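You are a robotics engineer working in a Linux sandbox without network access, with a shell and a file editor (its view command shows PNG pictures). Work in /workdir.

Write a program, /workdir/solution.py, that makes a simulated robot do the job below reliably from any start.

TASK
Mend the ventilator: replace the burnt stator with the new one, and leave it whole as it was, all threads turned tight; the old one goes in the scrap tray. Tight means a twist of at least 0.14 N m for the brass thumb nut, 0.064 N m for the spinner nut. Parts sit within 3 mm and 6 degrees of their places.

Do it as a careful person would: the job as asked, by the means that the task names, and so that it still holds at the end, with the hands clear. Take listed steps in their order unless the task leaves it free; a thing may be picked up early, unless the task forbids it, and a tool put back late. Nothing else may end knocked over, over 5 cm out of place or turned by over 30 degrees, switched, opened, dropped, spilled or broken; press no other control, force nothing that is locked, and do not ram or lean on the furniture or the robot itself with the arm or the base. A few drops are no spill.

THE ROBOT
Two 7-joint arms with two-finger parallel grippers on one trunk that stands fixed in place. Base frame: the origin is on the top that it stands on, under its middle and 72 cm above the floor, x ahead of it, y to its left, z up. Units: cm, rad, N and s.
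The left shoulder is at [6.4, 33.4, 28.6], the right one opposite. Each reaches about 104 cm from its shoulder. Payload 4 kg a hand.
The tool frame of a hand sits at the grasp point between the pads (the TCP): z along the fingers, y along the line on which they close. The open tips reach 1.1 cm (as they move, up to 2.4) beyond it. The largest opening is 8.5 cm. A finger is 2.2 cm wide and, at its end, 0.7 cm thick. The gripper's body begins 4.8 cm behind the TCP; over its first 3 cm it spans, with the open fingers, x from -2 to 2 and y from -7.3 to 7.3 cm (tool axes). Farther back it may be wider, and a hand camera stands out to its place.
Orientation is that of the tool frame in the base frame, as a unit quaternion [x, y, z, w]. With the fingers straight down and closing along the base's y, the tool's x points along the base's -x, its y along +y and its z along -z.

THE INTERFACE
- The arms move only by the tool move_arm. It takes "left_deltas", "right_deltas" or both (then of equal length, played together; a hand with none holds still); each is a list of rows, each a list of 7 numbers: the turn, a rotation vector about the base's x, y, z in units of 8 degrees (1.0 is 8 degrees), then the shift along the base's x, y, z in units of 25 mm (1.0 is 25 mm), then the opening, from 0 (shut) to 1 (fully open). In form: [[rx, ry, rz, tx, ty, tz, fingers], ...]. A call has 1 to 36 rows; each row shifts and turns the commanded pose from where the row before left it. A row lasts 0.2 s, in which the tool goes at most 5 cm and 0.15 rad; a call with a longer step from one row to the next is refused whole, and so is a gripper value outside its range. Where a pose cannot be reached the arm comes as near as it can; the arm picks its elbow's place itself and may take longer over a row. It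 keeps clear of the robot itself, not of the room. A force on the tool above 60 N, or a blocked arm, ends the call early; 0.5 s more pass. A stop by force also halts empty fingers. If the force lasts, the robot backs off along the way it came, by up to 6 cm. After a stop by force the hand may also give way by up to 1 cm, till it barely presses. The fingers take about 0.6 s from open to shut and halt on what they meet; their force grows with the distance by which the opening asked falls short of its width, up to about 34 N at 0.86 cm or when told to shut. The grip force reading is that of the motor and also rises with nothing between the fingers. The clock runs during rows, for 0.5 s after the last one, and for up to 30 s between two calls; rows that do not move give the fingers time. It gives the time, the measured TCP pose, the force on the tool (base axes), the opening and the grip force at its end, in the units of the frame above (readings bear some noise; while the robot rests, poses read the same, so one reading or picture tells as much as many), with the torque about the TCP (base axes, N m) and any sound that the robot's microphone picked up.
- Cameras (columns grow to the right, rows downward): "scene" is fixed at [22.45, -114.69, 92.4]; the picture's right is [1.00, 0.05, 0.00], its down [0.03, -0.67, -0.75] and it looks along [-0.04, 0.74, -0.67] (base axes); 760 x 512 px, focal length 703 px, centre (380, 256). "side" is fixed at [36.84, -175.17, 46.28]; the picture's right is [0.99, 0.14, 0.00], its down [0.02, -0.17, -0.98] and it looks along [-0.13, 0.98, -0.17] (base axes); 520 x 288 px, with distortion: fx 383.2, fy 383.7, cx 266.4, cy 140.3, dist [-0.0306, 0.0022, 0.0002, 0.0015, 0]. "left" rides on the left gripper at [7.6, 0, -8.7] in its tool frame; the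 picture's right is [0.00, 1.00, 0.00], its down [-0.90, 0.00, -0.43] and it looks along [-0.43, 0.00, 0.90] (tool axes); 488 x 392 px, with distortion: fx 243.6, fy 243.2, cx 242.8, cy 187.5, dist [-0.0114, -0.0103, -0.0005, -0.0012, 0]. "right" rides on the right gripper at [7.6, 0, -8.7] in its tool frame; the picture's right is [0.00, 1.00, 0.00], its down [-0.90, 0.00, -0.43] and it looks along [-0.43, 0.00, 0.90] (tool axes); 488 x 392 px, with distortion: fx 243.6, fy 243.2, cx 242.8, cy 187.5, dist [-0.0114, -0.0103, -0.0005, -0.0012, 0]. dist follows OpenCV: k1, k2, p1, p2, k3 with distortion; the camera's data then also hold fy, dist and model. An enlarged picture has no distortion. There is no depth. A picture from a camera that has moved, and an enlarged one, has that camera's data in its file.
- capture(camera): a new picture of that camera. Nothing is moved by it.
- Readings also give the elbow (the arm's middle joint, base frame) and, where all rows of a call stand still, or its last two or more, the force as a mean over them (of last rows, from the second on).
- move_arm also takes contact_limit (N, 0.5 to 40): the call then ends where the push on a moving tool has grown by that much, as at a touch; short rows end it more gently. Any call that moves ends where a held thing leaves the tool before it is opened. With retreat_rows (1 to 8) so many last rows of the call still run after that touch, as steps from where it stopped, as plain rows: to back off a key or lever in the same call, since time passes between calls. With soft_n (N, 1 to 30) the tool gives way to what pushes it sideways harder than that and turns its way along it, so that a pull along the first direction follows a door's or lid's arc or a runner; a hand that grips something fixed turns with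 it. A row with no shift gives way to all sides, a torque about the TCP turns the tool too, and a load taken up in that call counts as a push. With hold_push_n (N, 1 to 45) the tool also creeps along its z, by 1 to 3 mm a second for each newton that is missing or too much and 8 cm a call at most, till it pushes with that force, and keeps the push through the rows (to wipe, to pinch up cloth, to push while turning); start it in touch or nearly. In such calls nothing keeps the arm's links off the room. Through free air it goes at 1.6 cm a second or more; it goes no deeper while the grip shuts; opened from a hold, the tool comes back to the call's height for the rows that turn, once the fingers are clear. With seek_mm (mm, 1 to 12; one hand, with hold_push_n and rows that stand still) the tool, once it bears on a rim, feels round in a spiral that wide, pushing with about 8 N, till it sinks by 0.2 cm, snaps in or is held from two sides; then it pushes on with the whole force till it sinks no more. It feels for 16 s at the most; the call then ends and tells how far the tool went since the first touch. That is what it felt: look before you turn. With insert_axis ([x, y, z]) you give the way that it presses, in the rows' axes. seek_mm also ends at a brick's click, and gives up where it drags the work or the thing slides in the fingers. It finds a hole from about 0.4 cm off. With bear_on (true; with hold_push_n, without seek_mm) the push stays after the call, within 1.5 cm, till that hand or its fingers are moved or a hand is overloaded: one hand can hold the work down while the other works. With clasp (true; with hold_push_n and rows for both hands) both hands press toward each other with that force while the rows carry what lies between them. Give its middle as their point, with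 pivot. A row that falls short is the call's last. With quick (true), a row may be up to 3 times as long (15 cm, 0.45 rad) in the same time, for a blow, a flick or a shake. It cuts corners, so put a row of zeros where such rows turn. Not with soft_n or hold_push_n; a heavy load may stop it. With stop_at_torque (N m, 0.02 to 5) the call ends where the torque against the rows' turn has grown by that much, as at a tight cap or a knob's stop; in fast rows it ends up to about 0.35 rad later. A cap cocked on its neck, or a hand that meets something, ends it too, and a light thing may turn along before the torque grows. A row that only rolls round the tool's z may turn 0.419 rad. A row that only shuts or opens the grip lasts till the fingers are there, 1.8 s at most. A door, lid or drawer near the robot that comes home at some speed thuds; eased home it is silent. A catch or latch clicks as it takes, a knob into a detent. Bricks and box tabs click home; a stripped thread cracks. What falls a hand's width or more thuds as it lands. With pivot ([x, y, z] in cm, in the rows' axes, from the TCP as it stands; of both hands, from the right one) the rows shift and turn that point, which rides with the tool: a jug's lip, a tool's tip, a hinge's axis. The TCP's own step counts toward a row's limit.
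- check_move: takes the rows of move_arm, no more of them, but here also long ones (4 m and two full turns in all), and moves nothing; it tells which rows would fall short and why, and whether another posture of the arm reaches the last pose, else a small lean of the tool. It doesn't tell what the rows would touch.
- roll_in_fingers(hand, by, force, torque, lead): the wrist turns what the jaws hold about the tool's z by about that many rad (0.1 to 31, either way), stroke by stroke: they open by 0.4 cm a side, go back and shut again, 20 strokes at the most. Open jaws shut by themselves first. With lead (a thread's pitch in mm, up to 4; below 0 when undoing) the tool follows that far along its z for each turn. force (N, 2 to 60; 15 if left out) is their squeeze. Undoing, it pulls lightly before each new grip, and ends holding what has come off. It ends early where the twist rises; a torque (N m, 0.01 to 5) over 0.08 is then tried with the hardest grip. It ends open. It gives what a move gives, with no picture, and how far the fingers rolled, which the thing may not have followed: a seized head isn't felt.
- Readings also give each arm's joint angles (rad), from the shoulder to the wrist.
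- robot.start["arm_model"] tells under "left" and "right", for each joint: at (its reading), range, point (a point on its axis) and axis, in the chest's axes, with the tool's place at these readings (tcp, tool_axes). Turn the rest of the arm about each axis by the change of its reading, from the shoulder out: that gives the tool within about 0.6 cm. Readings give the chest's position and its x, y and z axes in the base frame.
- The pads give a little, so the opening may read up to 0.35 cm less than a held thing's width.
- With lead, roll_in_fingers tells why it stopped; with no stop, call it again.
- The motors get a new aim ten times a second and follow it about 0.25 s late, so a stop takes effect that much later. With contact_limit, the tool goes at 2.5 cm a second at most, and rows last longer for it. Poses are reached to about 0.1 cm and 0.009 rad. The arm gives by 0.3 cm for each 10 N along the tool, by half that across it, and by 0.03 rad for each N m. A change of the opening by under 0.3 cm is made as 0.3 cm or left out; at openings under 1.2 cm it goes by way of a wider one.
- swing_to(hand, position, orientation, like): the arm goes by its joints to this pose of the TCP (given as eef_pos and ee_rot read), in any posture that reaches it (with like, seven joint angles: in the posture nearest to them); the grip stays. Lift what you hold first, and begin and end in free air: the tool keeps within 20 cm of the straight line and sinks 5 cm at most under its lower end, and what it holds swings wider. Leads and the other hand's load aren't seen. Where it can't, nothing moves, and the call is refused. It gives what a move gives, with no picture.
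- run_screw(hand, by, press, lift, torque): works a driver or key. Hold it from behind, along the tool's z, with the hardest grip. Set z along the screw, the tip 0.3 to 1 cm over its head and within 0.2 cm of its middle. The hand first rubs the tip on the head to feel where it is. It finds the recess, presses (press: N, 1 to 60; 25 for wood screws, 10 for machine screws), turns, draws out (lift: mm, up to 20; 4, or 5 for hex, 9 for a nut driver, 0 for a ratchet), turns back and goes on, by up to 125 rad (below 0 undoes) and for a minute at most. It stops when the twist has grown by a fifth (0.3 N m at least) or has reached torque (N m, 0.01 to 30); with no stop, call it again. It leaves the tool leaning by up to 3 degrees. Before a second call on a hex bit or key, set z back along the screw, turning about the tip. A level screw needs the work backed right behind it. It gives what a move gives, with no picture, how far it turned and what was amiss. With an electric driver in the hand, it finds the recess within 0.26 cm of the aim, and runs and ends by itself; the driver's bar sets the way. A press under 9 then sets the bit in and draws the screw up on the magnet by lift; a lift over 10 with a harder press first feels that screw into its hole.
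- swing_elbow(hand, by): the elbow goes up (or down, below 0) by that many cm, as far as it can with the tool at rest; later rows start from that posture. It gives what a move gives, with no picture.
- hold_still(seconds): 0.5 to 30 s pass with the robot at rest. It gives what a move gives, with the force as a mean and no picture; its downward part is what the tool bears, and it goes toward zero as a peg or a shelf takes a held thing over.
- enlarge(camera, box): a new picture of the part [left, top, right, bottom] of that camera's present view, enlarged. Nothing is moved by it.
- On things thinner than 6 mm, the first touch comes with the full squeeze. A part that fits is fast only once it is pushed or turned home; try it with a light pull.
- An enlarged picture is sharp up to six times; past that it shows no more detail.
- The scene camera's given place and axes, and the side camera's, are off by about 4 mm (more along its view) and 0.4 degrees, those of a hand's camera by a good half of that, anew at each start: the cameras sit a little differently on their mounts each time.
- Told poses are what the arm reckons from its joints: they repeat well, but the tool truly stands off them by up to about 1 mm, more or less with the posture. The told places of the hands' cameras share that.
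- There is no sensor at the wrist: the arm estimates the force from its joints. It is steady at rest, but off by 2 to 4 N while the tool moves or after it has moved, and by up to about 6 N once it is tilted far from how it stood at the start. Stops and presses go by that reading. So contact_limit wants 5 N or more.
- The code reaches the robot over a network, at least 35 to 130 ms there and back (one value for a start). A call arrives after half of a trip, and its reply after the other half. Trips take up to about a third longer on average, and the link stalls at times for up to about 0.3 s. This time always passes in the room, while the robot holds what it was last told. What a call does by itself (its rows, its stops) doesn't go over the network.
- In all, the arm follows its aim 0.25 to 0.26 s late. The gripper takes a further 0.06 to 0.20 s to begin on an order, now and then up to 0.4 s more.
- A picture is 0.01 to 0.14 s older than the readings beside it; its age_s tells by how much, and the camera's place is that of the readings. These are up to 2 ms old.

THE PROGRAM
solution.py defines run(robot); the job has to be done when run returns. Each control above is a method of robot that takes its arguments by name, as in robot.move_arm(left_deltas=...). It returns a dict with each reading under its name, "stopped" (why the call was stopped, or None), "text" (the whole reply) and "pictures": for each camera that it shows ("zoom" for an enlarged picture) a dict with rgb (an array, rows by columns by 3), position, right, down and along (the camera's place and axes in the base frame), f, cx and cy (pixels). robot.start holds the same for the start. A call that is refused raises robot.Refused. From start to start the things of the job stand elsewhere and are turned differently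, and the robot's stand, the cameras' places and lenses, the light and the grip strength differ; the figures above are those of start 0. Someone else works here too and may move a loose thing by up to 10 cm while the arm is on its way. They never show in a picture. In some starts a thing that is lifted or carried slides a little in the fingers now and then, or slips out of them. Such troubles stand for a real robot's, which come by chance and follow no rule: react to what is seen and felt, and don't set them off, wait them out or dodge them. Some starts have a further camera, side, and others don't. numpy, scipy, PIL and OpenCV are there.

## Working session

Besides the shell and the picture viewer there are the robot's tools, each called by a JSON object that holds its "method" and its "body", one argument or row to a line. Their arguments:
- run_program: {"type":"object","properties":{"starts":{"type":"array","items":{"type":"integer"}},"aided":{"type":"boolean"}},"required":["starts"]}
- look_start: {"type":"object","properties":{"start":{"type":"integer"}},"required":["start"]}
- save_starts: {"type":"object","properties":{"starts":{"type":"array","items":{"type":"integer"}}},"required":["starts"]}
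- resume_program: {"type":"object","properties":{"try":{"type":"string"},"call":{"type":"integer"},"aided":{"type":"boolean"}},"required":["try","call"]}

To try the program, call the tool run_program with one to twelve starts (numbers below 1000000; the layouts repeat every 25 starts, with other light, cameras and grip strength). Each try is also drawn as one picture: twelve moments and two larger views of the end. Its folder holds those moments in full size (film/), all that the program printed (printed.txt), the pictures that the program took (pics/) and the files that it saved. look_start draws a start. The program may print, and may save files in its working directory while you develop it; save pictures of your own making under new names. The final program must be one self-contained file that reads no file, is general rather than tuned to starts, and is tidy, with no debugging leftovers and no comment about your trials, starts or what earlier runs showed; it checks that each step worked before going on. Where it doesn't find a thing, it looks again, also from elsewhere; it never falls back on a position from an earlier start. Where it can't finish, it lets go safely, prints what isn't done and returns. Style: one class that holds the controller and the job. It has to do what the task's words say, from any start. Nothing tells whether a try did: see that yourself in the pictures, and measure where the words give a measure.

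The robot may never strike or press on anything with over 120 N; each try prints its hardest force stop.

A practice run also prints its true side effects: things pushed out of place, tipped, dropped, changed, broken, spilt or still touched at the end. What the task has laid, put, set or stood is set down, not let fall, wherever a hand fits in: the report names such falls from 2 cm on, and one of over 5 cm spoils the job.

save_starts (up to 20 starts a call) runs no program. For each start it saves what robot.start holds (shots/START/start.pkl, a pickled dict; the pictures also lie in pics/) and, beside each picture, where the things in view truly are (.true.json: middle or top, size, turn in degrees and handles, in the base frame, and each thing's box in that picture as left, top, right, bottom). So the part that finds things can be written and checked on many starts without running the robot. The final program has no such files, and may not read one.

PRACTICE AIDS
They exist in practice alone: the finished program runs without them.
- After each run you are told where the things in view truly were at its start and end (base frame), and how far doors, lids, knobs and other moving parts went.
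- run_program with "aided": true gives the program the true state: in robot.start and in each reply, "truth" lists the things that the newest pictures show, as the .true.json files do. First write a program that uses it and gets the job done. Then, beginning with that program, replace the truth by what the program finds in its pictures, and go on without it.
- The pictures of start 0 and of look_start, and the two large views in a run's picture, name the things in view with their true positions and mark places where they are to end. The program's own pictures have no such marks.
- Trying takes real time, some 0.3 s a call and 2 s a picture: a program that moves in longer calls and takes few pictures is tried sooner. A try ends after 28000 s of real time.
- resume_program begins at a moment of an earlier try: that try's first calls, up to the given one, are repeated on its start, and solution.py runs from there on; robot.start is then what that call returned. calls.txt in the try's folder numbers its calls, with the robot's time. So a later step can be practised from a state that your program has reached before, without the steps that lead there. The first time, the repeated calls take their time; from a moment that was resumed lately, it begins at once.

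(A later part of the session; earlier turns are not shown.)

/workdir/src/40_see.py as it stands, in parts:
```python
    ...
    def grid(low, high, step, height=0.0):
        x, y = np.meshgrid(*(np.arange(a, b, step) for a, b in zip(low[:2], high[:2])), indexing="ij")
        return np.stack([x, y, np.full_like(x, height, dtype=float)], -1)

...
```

View /workdir/pics/m.png

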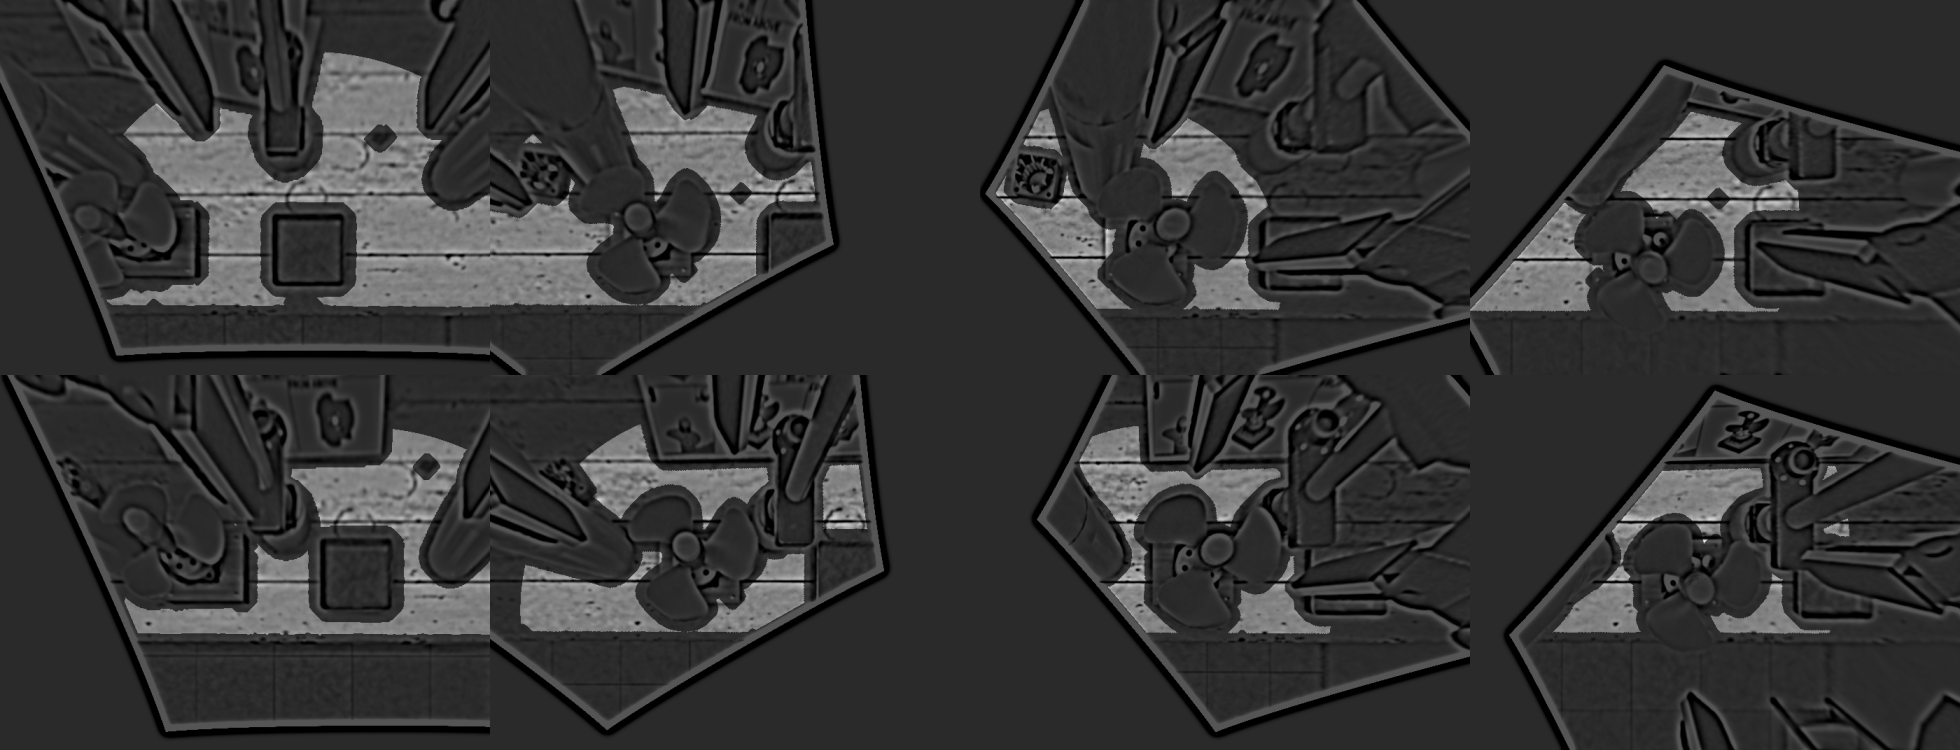

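```bash
cd /workdir && python3 - <<'EOF'
import pickle,numpy as np
np.set_printoptions(precision=2,suppress=True,linewidth=200)
for k in (0,1,3,4,8,17):
    s=pickle.load(open('shots/%d/start.pkl'%k,'rb')); print(k,s['left_eef_pos'],s['right_eef_pos'],s['left_joint angles'],s['right_joint angles'])
m=s['arm_model']['left']; print(np.array(m['range']).T); print(np.array(m['point']).T); print(np.array(m['axis']).T, m['at'],m['tcp'])
EOF
cat > src/10_head.py <<'EOF'
"""Mend the ventilator: swap its burnt stator for the new one and build it up again.

Lengths are in cm and angles in degrees, unless a name or a comment says otherwise.
A pose is a place and a rotation matrix; a part's place is the middle of its underside.
"""
from itertools import combinations, product
from types import SimpleNamespace

import cv2
import numpy as np
from scipy import ndimage
from scipy.optimize import least_squares
from scipy.spatial.transform import Rotation


class Mender:
    """The controller and the job."""

    HANDS = ("left", "right")
    UP = np.array([0.0, 0.0, 1.0])
    FULL_GAP = 8.5
    CAMERA_AT = np.array([7.6, 0.0, -8.6])
    # The mast between the arms, as spheres: x, y, z, radius.
    MAST = np.array([(0, 0, 2.5, 5.2)]
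                    + [(x, y, 9.8, 1.9) for x in (-8, -5, -2, 1, 4, 6.5) for y in (-1.7, 1.7)]
                    + [(-0.27 * (z - 10), 0, z, 2.3) for z in range(12, 80, 3)])
    BENCH_LOW, BENCH_HIGH, CELL = np.array([-30.0, -85.0]), np.array([45.0, 85.0]), 0.5

    # The ventilator. seat: height of a part's underside when it is built in; width: between the
    # fingers; hold and floor: the height at which they take it and the lowest that they may reach;
    # period: the turn after which it looks the same; leans: how the hand may lean at the motor.
    PARTS = {kind: SimpleNamespace(**dict(zip(
        ("seat", "height", "radius", "width", "hold", "floor", "period", "leans"), row))) for kind, row in {
        "spinner": (13.8, 2.3, 1.6, 3.2, 0.9, 0.25, 30, (0,)),
        "impeller": (10.4, 3.4, 9.4, 3.96, 3.1, 2.43, 360, (0, -18, 18)),
        "collar": (8.8, 1.4, 1.05, 2.12, 0.9, 0.22, 30, (0,)),
        "nut": (7.4, 1.8, 1.1, 2.2, 1.3, 0.69, 30, (0,)),
        "shell": (5.2, 3.6, 4.9, 2.12, 3.1, 2.42, 180, (0,)),
        "stator": (2.15, 4.3, 4.9, 7.4, 2.0, 1.35, 90, (-60,))}.items()}
    # Threads: turns from first catch to tight, rise per turn, the hand's sweep, twist to tighten in N m.
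    THREADS = {"spinner": SimpleNamespace(turns=3.0, pitch=0.08, sweep=120.0, twist=0.11),
               "nut": SimpleNamespace(turns=6.0, pitch=0.1, sweep=95.0, twist=0.24)}
    STUDS = {"first nut": np.array([2.93, -2.93, 0.0]), "second nut": np.array([-2.93, 2.93, 0.0])}
    BASE_TOP, STUD_TOP, SHAFT_TOP, TRAY_FLOOR = 2.3, 8.8, 13.8, 0.4
    BLADE_GAP = 42.0

    class Slipped(Exception):
        """The part has left the fingers."""

    def __init__(self, robot):
        self.robot = robot
        self.now = robot.start
        chest = np.array(self.now["chest position"], float)
        self.arm = {}
        for hand, side in zip(self.HANDS, (1, -1)):
            model = robot.start["arm_model"][hand]
            axes = np.array(model["axis"], float)
            self.arm[hand] = SimpleNamespace(
                at=np.array(model["at"]), range=np.array(model["range"]),
                points=np.array(model["point"]) + chest,
                axes=axes / np.linalg.norm(axes, axis=1, keepdims=True),
                tcp=np.array(model["tcp"]) + chest,
                tool=Rotation.from_matrix(np.array(model["tool_axes"]).T).as_matrix(),
                side=side, home=(np.array([30.0, 60.0 * side, 34.0]), self.tool(48 * side)),
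                aim=self.pose(hand), gap=self.now[hand + "_finger_gap"], mount=np.zeros(6), held=None)
        for hand, arm in self.arm.items():
            arm.resting = self.spheres(hand, self.postures(hand, arm.home[0][None], arm.home[1][None])[0])
        self.cells = self.grid(self.BENCH_LOW, self.BENCH_HIGH, self.CELL)
        self.bare = np.zeros(self.cells.shape[:2], bool)
        self.columns = np.zeros((0, 4))
        self.things, self.seats, self.built = {}, {}, set()
        self.worker, self.helper = self.HANDS

EOF
cat > src/20_arm.py <<'EOF'
    # ------------------------------------------------------------------ geometry

    @staticmethod
    def spin(angle):
        """Rotation about the vertical; an array of angles gives an array of them."""
        return Rotation.from_rotvec(np.multiply.outer(angle, [0.0, 0.0, 1.0]), degrees=True).as_matrix()

    @staticmethod
    def heading(angle):
        return np.array([np.cos(np.radians(angle)), np.sin(np.radians(angle)), 0.0])

    @staticmethod
    def bearing(vector):
        return float(np.degrees(np.arctan2(vector[1], vector[0])))

    @staticmethod
    def wrap(angle, period=360.0):
        return (angle + period / 2) % period - period / 2

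    @classmethod
    def yaw(cls, pose):
        return cls.bearing(pose[1][:, 1]) - 90.0

    @staticmethod
    def compose(outer, inner):
        return outer[0] + outer[1] @ inner[0], outer[1] @ inner[1]

    @staticmethod
    def invert(pose):
        return -pose[1].T @ pose[0], pose[1].T

    @classmethod
    def tool(cls, yaw, lean=0.0):
        """Fingers down, camera toward yaw; the hand leans toward (+) or away from (-) the camera."""
        tip = Rotation.from_euler("y", lean, degrees=True).as_matrix()
        return cls.spin(yaw) @ tip @ np.diag([1.0, -1.0, -1.0])

    @staticmethod
    def tip(gap):
        """How far the finger tips reach beyond the TCP at this opening."""
        return float(np.sqrt(5.715 ** 2 - (gap / 2 - 0.49) ** 2) - 3.25)

    @staticmethod
    def kind(name):
        return name.split()[-1]

    def part(self, name):
        return self.PARTS[self.kind(name)]

    # ------------------------------------------------------------------ arm model

    def pose(self, hand):
        return (np.array(self.now[hand + "_eef_pos"], float),
                Rotation.from_quat(self.now[hand + "_ee_rot"]).as_matrix())

    def joints(self, hand):
        return np.array(self.now[hand + "_joint angles"], float)

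    def other(self, hand):
        return self.HANDS[1 - self.HANDS.index(hand)]

    def chain(self, hand, q):
        """Tool poses, joint points and joint axes for a batch of postures."""
        arm = self.arm[hand]
        turn, shift = np.tile(np.eye(3), (len(q), 1, 1)), np.zeros((len(q), 3))
        points, axes = [], []
        for point, axis, angle in zip(arm.points, arm.axes, (q - arm.at).T):
            points.append(turn @ point + shift)
            axes.append(turn @ axis)
            step = Rotation.from_rotvec(axes[-1] * angle[:, None]).as_matrix()
            turn = step @ turn
            shift = np.einsum("nij,nj->ni", step, shift - points[-1]) + points[-1]
        return turn @ arm.tcp + shift, turn @ arm.tool, np.stack(points, 1), np.stack(axes, 1)

    def solve(self, hand, places, turns, seeds, rounds=25):
        """Postures for a batch of tool poses, and which of the poses they reach."""
        low, high = self.arm[hand].range.T + np.array([[0.05], [-0.05]])
        q = np.array(seeds, float)
        for _ in range(rounds):
            place, turn, points, axes = self.chain(hand, q)
            twist = Rotation.from_matrix(turns @ turn.transpose(0, 2, 1)).as_rotvec()
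            error = np.hstack([places - place, 30 * twist])
            reached = np.linalg.norm(error, axis=1) < 0.1
            if reached.all():
                break
            jacobian = np.concatenate([np.cross(axes, place[:, None] - points), 30 * axes], 2)
            square = jacobian.transpose(0, 2, 1) @ jacobian + 4 * np.eye(6)
            step = (jacobian @ np.linalg.solve(square, error[..., None]))[..., 0]
            step *= 0.4 / np.maximum(0.4, np.abs(step).max(1, keepdims=True))
            q = np.clip(q + step, low, high)
        return q, reached

    def wrists(self, hand, places, turns):
        """The wrist's middle, seen from the shoulder, for a batch of tool poses."""
        arm = self.arm[hand]
        return places - np.linalg.norm(arm.tcp - arm.points[5]) * turns[:, :, 2] - arm.points[1]

    def postures(self, hand, places, turns):
        """Elbow-up postures for a batch of tool poses, found from a straight, unturned arm."""
        wrists = self.wrists(hand, places, turns)
        seeds = np.tile([0.0, 0.45, 0.0, 1.7, 0.0, 1.0, 0.0], (len(places), 1))
        seeds[:, 0] = np.arctan2(wrists[:, 1], wrists[:, 0]) * np.sign(self.arm[hand].axes[0, 2])
        _, turn, _, axes = self.chain(hand, seeds)
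        swivel = Rotation.from_matrix(turns @ turn.transpose(0, 2, 1)).as_quat(canonical=True)
        seeds[:, 6] = np.clip(2 * np.arctan2((swivel[:, :3] * axes[:, 6]).sum(1), swivel[:, 3]), -3, 3)
        return self.solve(hand, places, turns, seeds)

    def body(self, hand, q, gap):
        """Spheres round the hand and round the links, for a batch of postures."""
        half, tip = gap / 2, self.tip(gap)
        side = [(0, half + 0.4, tip - 1.1, 1.1), (0, half + 0.7, tip - 2.9, 1.3),
                (0, half + 1.5, tip - 4.9, 1.9), (0, 3.7 + 0.42 * half, tip - 7.4, 1.7),
                (0, 5.0 + 0.22 * half, -9.0, 1.7), (6.0, 2.6, -15.6, 2.6)]
        balls = np.array(side + [(x, -y, z, r) for x, y, z, r in side]
                         + [(0, 0, -7.4, 2.8), (0, 0, -11, 4.0), (8.3, 0, -10.1, 2.1), (-4.3, 0, -11, 1.9),
                            (0, 0, -15, 4.2), (0, 0, -19, 4.4), (0, 0, -23, 4.4), (0, 0, -27, 4.8)])
        place, turn, points, _ = self.chain(hand, q)
        centres = place[:, None] + balls[:, :3] @ turn.transpose(0, 2, 1)
        along = np.linspace(0, 1, 7)[None, :, None]
        links = np.concatenate([points[:, a, None] * (1 - along) + points[:, b, None] * along
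                                for a, b in ((1, 3), (3, 5))], 1)
        return (centres, balls[:, 3]), (links, np.repeat([6.0, 5.0], 7))

    def spheres(self, hand, q=None, gap=FULL_GAP):
        """The arm in these postures, or as it stands now, as spheres: x, y, z, radius."""
        if q is None:
            q, gap = self.joints(hand)[None], self.now[hand + "_finger_gap"]
        return np.vstack([np.c_[centres.reshape(-1, 3), np.tile(radii, len(q))]
                          for centres, radii in self.body(hand, q, gap)])

    def load(self, hand, q):
        """Spheres round the held part, for a batch of postures."""
        held = self.arm[hand].held
        part = self.part(held.name)
        ring = [self.heading(angle) * (part.radius - part.height / 2) for angle in range(0, 360, 24)]
        balls = held.pose[0] + (np.array(ring + [np.zeros(3)]) + self.UP * part.height / 2) @ held.pose[1].T
        place, turn = self.chain(hand, q)[:2]
        return place[:, None] + balls @ turn.transpose(0, 2, 1), np.full(len(balls), part.height / 2)

    @staticmethod
    def apart(centres, radii, balls):
        distance = np.linalg.norm(centres[:, :, None] - balls[:, :3], axis=3)
        return (distance - radii[:, None] - balls[:, 3]).min((1, 2))

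    @staticmethod
    def above(centres, radii, columns):
        """Least distance from spheres to upright columns (x, y, radius, top)."""
        out = np.linalg.norm(centres[:, :, None, :2] - columns[:, :2], axis=3) - columns[:, 2]
        over = centres[:, :, None, 2] - columns[:, 3]
        distance = np.hypot(np.maximum(out, 0), np.maximum(over, 0)) + np.minimum(np.maximum(out, over), 0)
        return (distance - radii[:, None]).min((1, 2))

    def outline(self, name):
        """A known thing as upright columns: x, y, radius, top."""
        kind, (place, turn) = self.kind(name), self.things[name]
        if kind == "base":
            shape = [(x, y, 2.2, self.BASE_TOP) for x in (-4.6, -1.5, 1.5, 4.6) for y in (-5.6, -2.8, 0, 2.8, 5.6)]
        elif kind == "rotor":
            shape = [(0, 0, 3.7, 6.0), (0, 0, 0.5, self.SHAFT_TOP)]
            shape += [(*stud[:2], 0.5, self.STUD_TOP) for stud in self.STUDS.values()]
        elif kind == "tray":
            shape = [(*(self.spin(side) @ [6.6, along, 0])[:2], 0.7, 2.5)
                     for side in (0, 90, 180, 270) for along in np.arange(-6.4, 6.5, 1.6)] + [(0, 0, 6.5, self.TRAY_FLOOR)]
        elif kind == "stator":
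            shape = [(0, 0, 3.7, 4.3)] + [(x, y, 1.3, 3.2) for x in (-2.5, 2.5) for y in (-2.5, 2.5)]
        else:
            part = self.part(name)
            shape = [(0, 0, part.radius, min(part.height, 2.3)), (0, 0, part.width / 2, part.height)]
        shape = np.array(shape, float)
        return np.c_[place[:2] + shape[:, :2] @ turn[:2, :2].T, shape[:, 2], place[2] + shape[:, 3]]

    def obstacles(self, skip=()):
        """Columns for the arms' feet, for known things and for whatever else stands on the bench."""
        feet = [(*arm.points[0, :2], 4.8, 30.0) for arm in self.arm.values()]
        return np.vstack([feet, self.columns] + [self.outline(name) for name in self.things if name not in skip])

    def clearance(self, hand, q, gap, skip=(), rival=None):
        """Free room round the arm and its load for a batch of postures; the robot's parts count as larger."""
        robot = np.vstack([self.MAST, self.spheres(self.other(hand)) if rival is None else rival])
        columns, room = self.obstacles(skip), []
        for batch in np.array_split(q, 1 + len(q) // 30):
            (centres, radii), (links, thick) = self.body(hand, batch, gap)
            own = np.linalg.norm(centres[:, :, None] - links[:, None, :3], axis=3) - radii[:, None] - thick[0]
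            gaps = [self.above(centres, radii, columns), self.apart(centres, radii, robot) - 0.7,
                    self.apart(links, thick, robot) - 0.7, own.min((1, 2)) - 0.5,
                    (centres[:, :, 2] - radii).min(1) + 1.5, links[:, :, 0].min(1) + 18.0]
            if self.arm[hand].held:
                gaps += [self.above(*self.load(hand, batch), columns), self.apart(*self.load(hand, batch), robot)]
            room.append(np.min(gaps, axis=0))
        return np.concatenate(room)

    def ease(self, hand, places, turns, gap, skip=(), rival=None):
        """How well the arm can take each of these poses: 0 at best, minus infinity where it cannot."""
        ease = np.full(len(places), -np.inf)
        span = np.linalg.norm(self.wrists(hand, places, turns), axis=1)
        index = np.flatnonzero((span > 26.0) & (span < 71.5))
        if len(index):
            q, reached = self.postures(hand, places[index], turns[index])
            limits = self.arm[hand].range
            spare = np.minimum(q - limits[:, 0], limits[:, 1] - q).min(1)
            room = self.clearance(hand, q, gap, skip, self.arm[self.other(hand)].resting if rival is None else rival)
            cost = (3.0 - np.minimum(room, 3.0)) + 3 * np.maximum(0.6 - spare, 0) + 0.15 * np.abs(q[:, 6])
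            ease[index] = np.where(reached & (room > 0.3) & (spare > 0.12), -cost, -np.inf)
        return ease

EOF
```

```text
0 [45.93, -2.45, 38.45] [49.93, -33.49, 24.43] [0.714, 0.564, -0.026, 0.841, 0.016, 1.738, 2.41] [-0.641, 0.552, -0.988, 1.59, 0.476, 1.26, 2.714]
1 [54.3, 1.98, 34.92] [42.48, -46.1, 33.72] [0.524, 0.679, -0.119, 0.754, 0.075, 1.712, 2.536] [0.349, 0.229, 0.89, 1.576, -0.18, 1.422, -2.585]
3 [37.17, 50.52, 39.22] [37.48, 3.01, 37.47] [-0.04, 0.101, 0.543, 1.491, -0.052, 1.566, -2.56] [0.862, 0.401, 0.021, 1.134, -0.009, 1.606, 2.3]
4 [54.28, 1.59, 32.18] [44.33, -41.51, 39.59] [0.482, 0.686, -0.23, 0.84, 0.147, 1.628, 2.489] [0.6, 0.278, 1.134, 1.393, -0.251, 1.627, -2.637]
8 [45.84, -3.7, 41.3] [39.69, -48.57, 37.94] [0.777, 0.607, 0.094, 0.668, -0.056, 1.868, 2.426] [0.136, 0.145, 0.686, 1.497, -0.093, 1.532, -2.594]
17 [54.34, -1.29, 28.84] [49.9, -33.52, 28.82] [0.524, 0.737, -0.232, 0.853, 0.155, 1.564, 2.443] [0.501, 0.38, 0.745, 1.538, -0.262, 1.328, -2.869]
[[-3.05 -2.2  -3.05  0.03 -3.05 -2.04 -3.05]
 [ 3.05  2.2   3.05  2.53  3.05  2.04  3.05]]
[[  6.     6.27  18.82  30.65  46.23  54.34  54.34]
 [ 33.    33.47  26.97  19.43   5.56  -1.25  -1.27]
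 [-12.83   0.    15.6   31.29  31.27  31.22  14.47]]
[[ 0.    0.5   0.58  0.63  0.77  0.64  0.  ]
 [ 0.    0.87 -0.34  0.76 -0.64  0.77 -0.  ]
 [-1.    0.    0.74 -0.15 -0.01 -0.   -1.  ]] [0.5229, 0.73601, -0.23213, 0.85382, 0.15481, 1.56451, 2.44381] [54.34, -1.28, 0.27]
```

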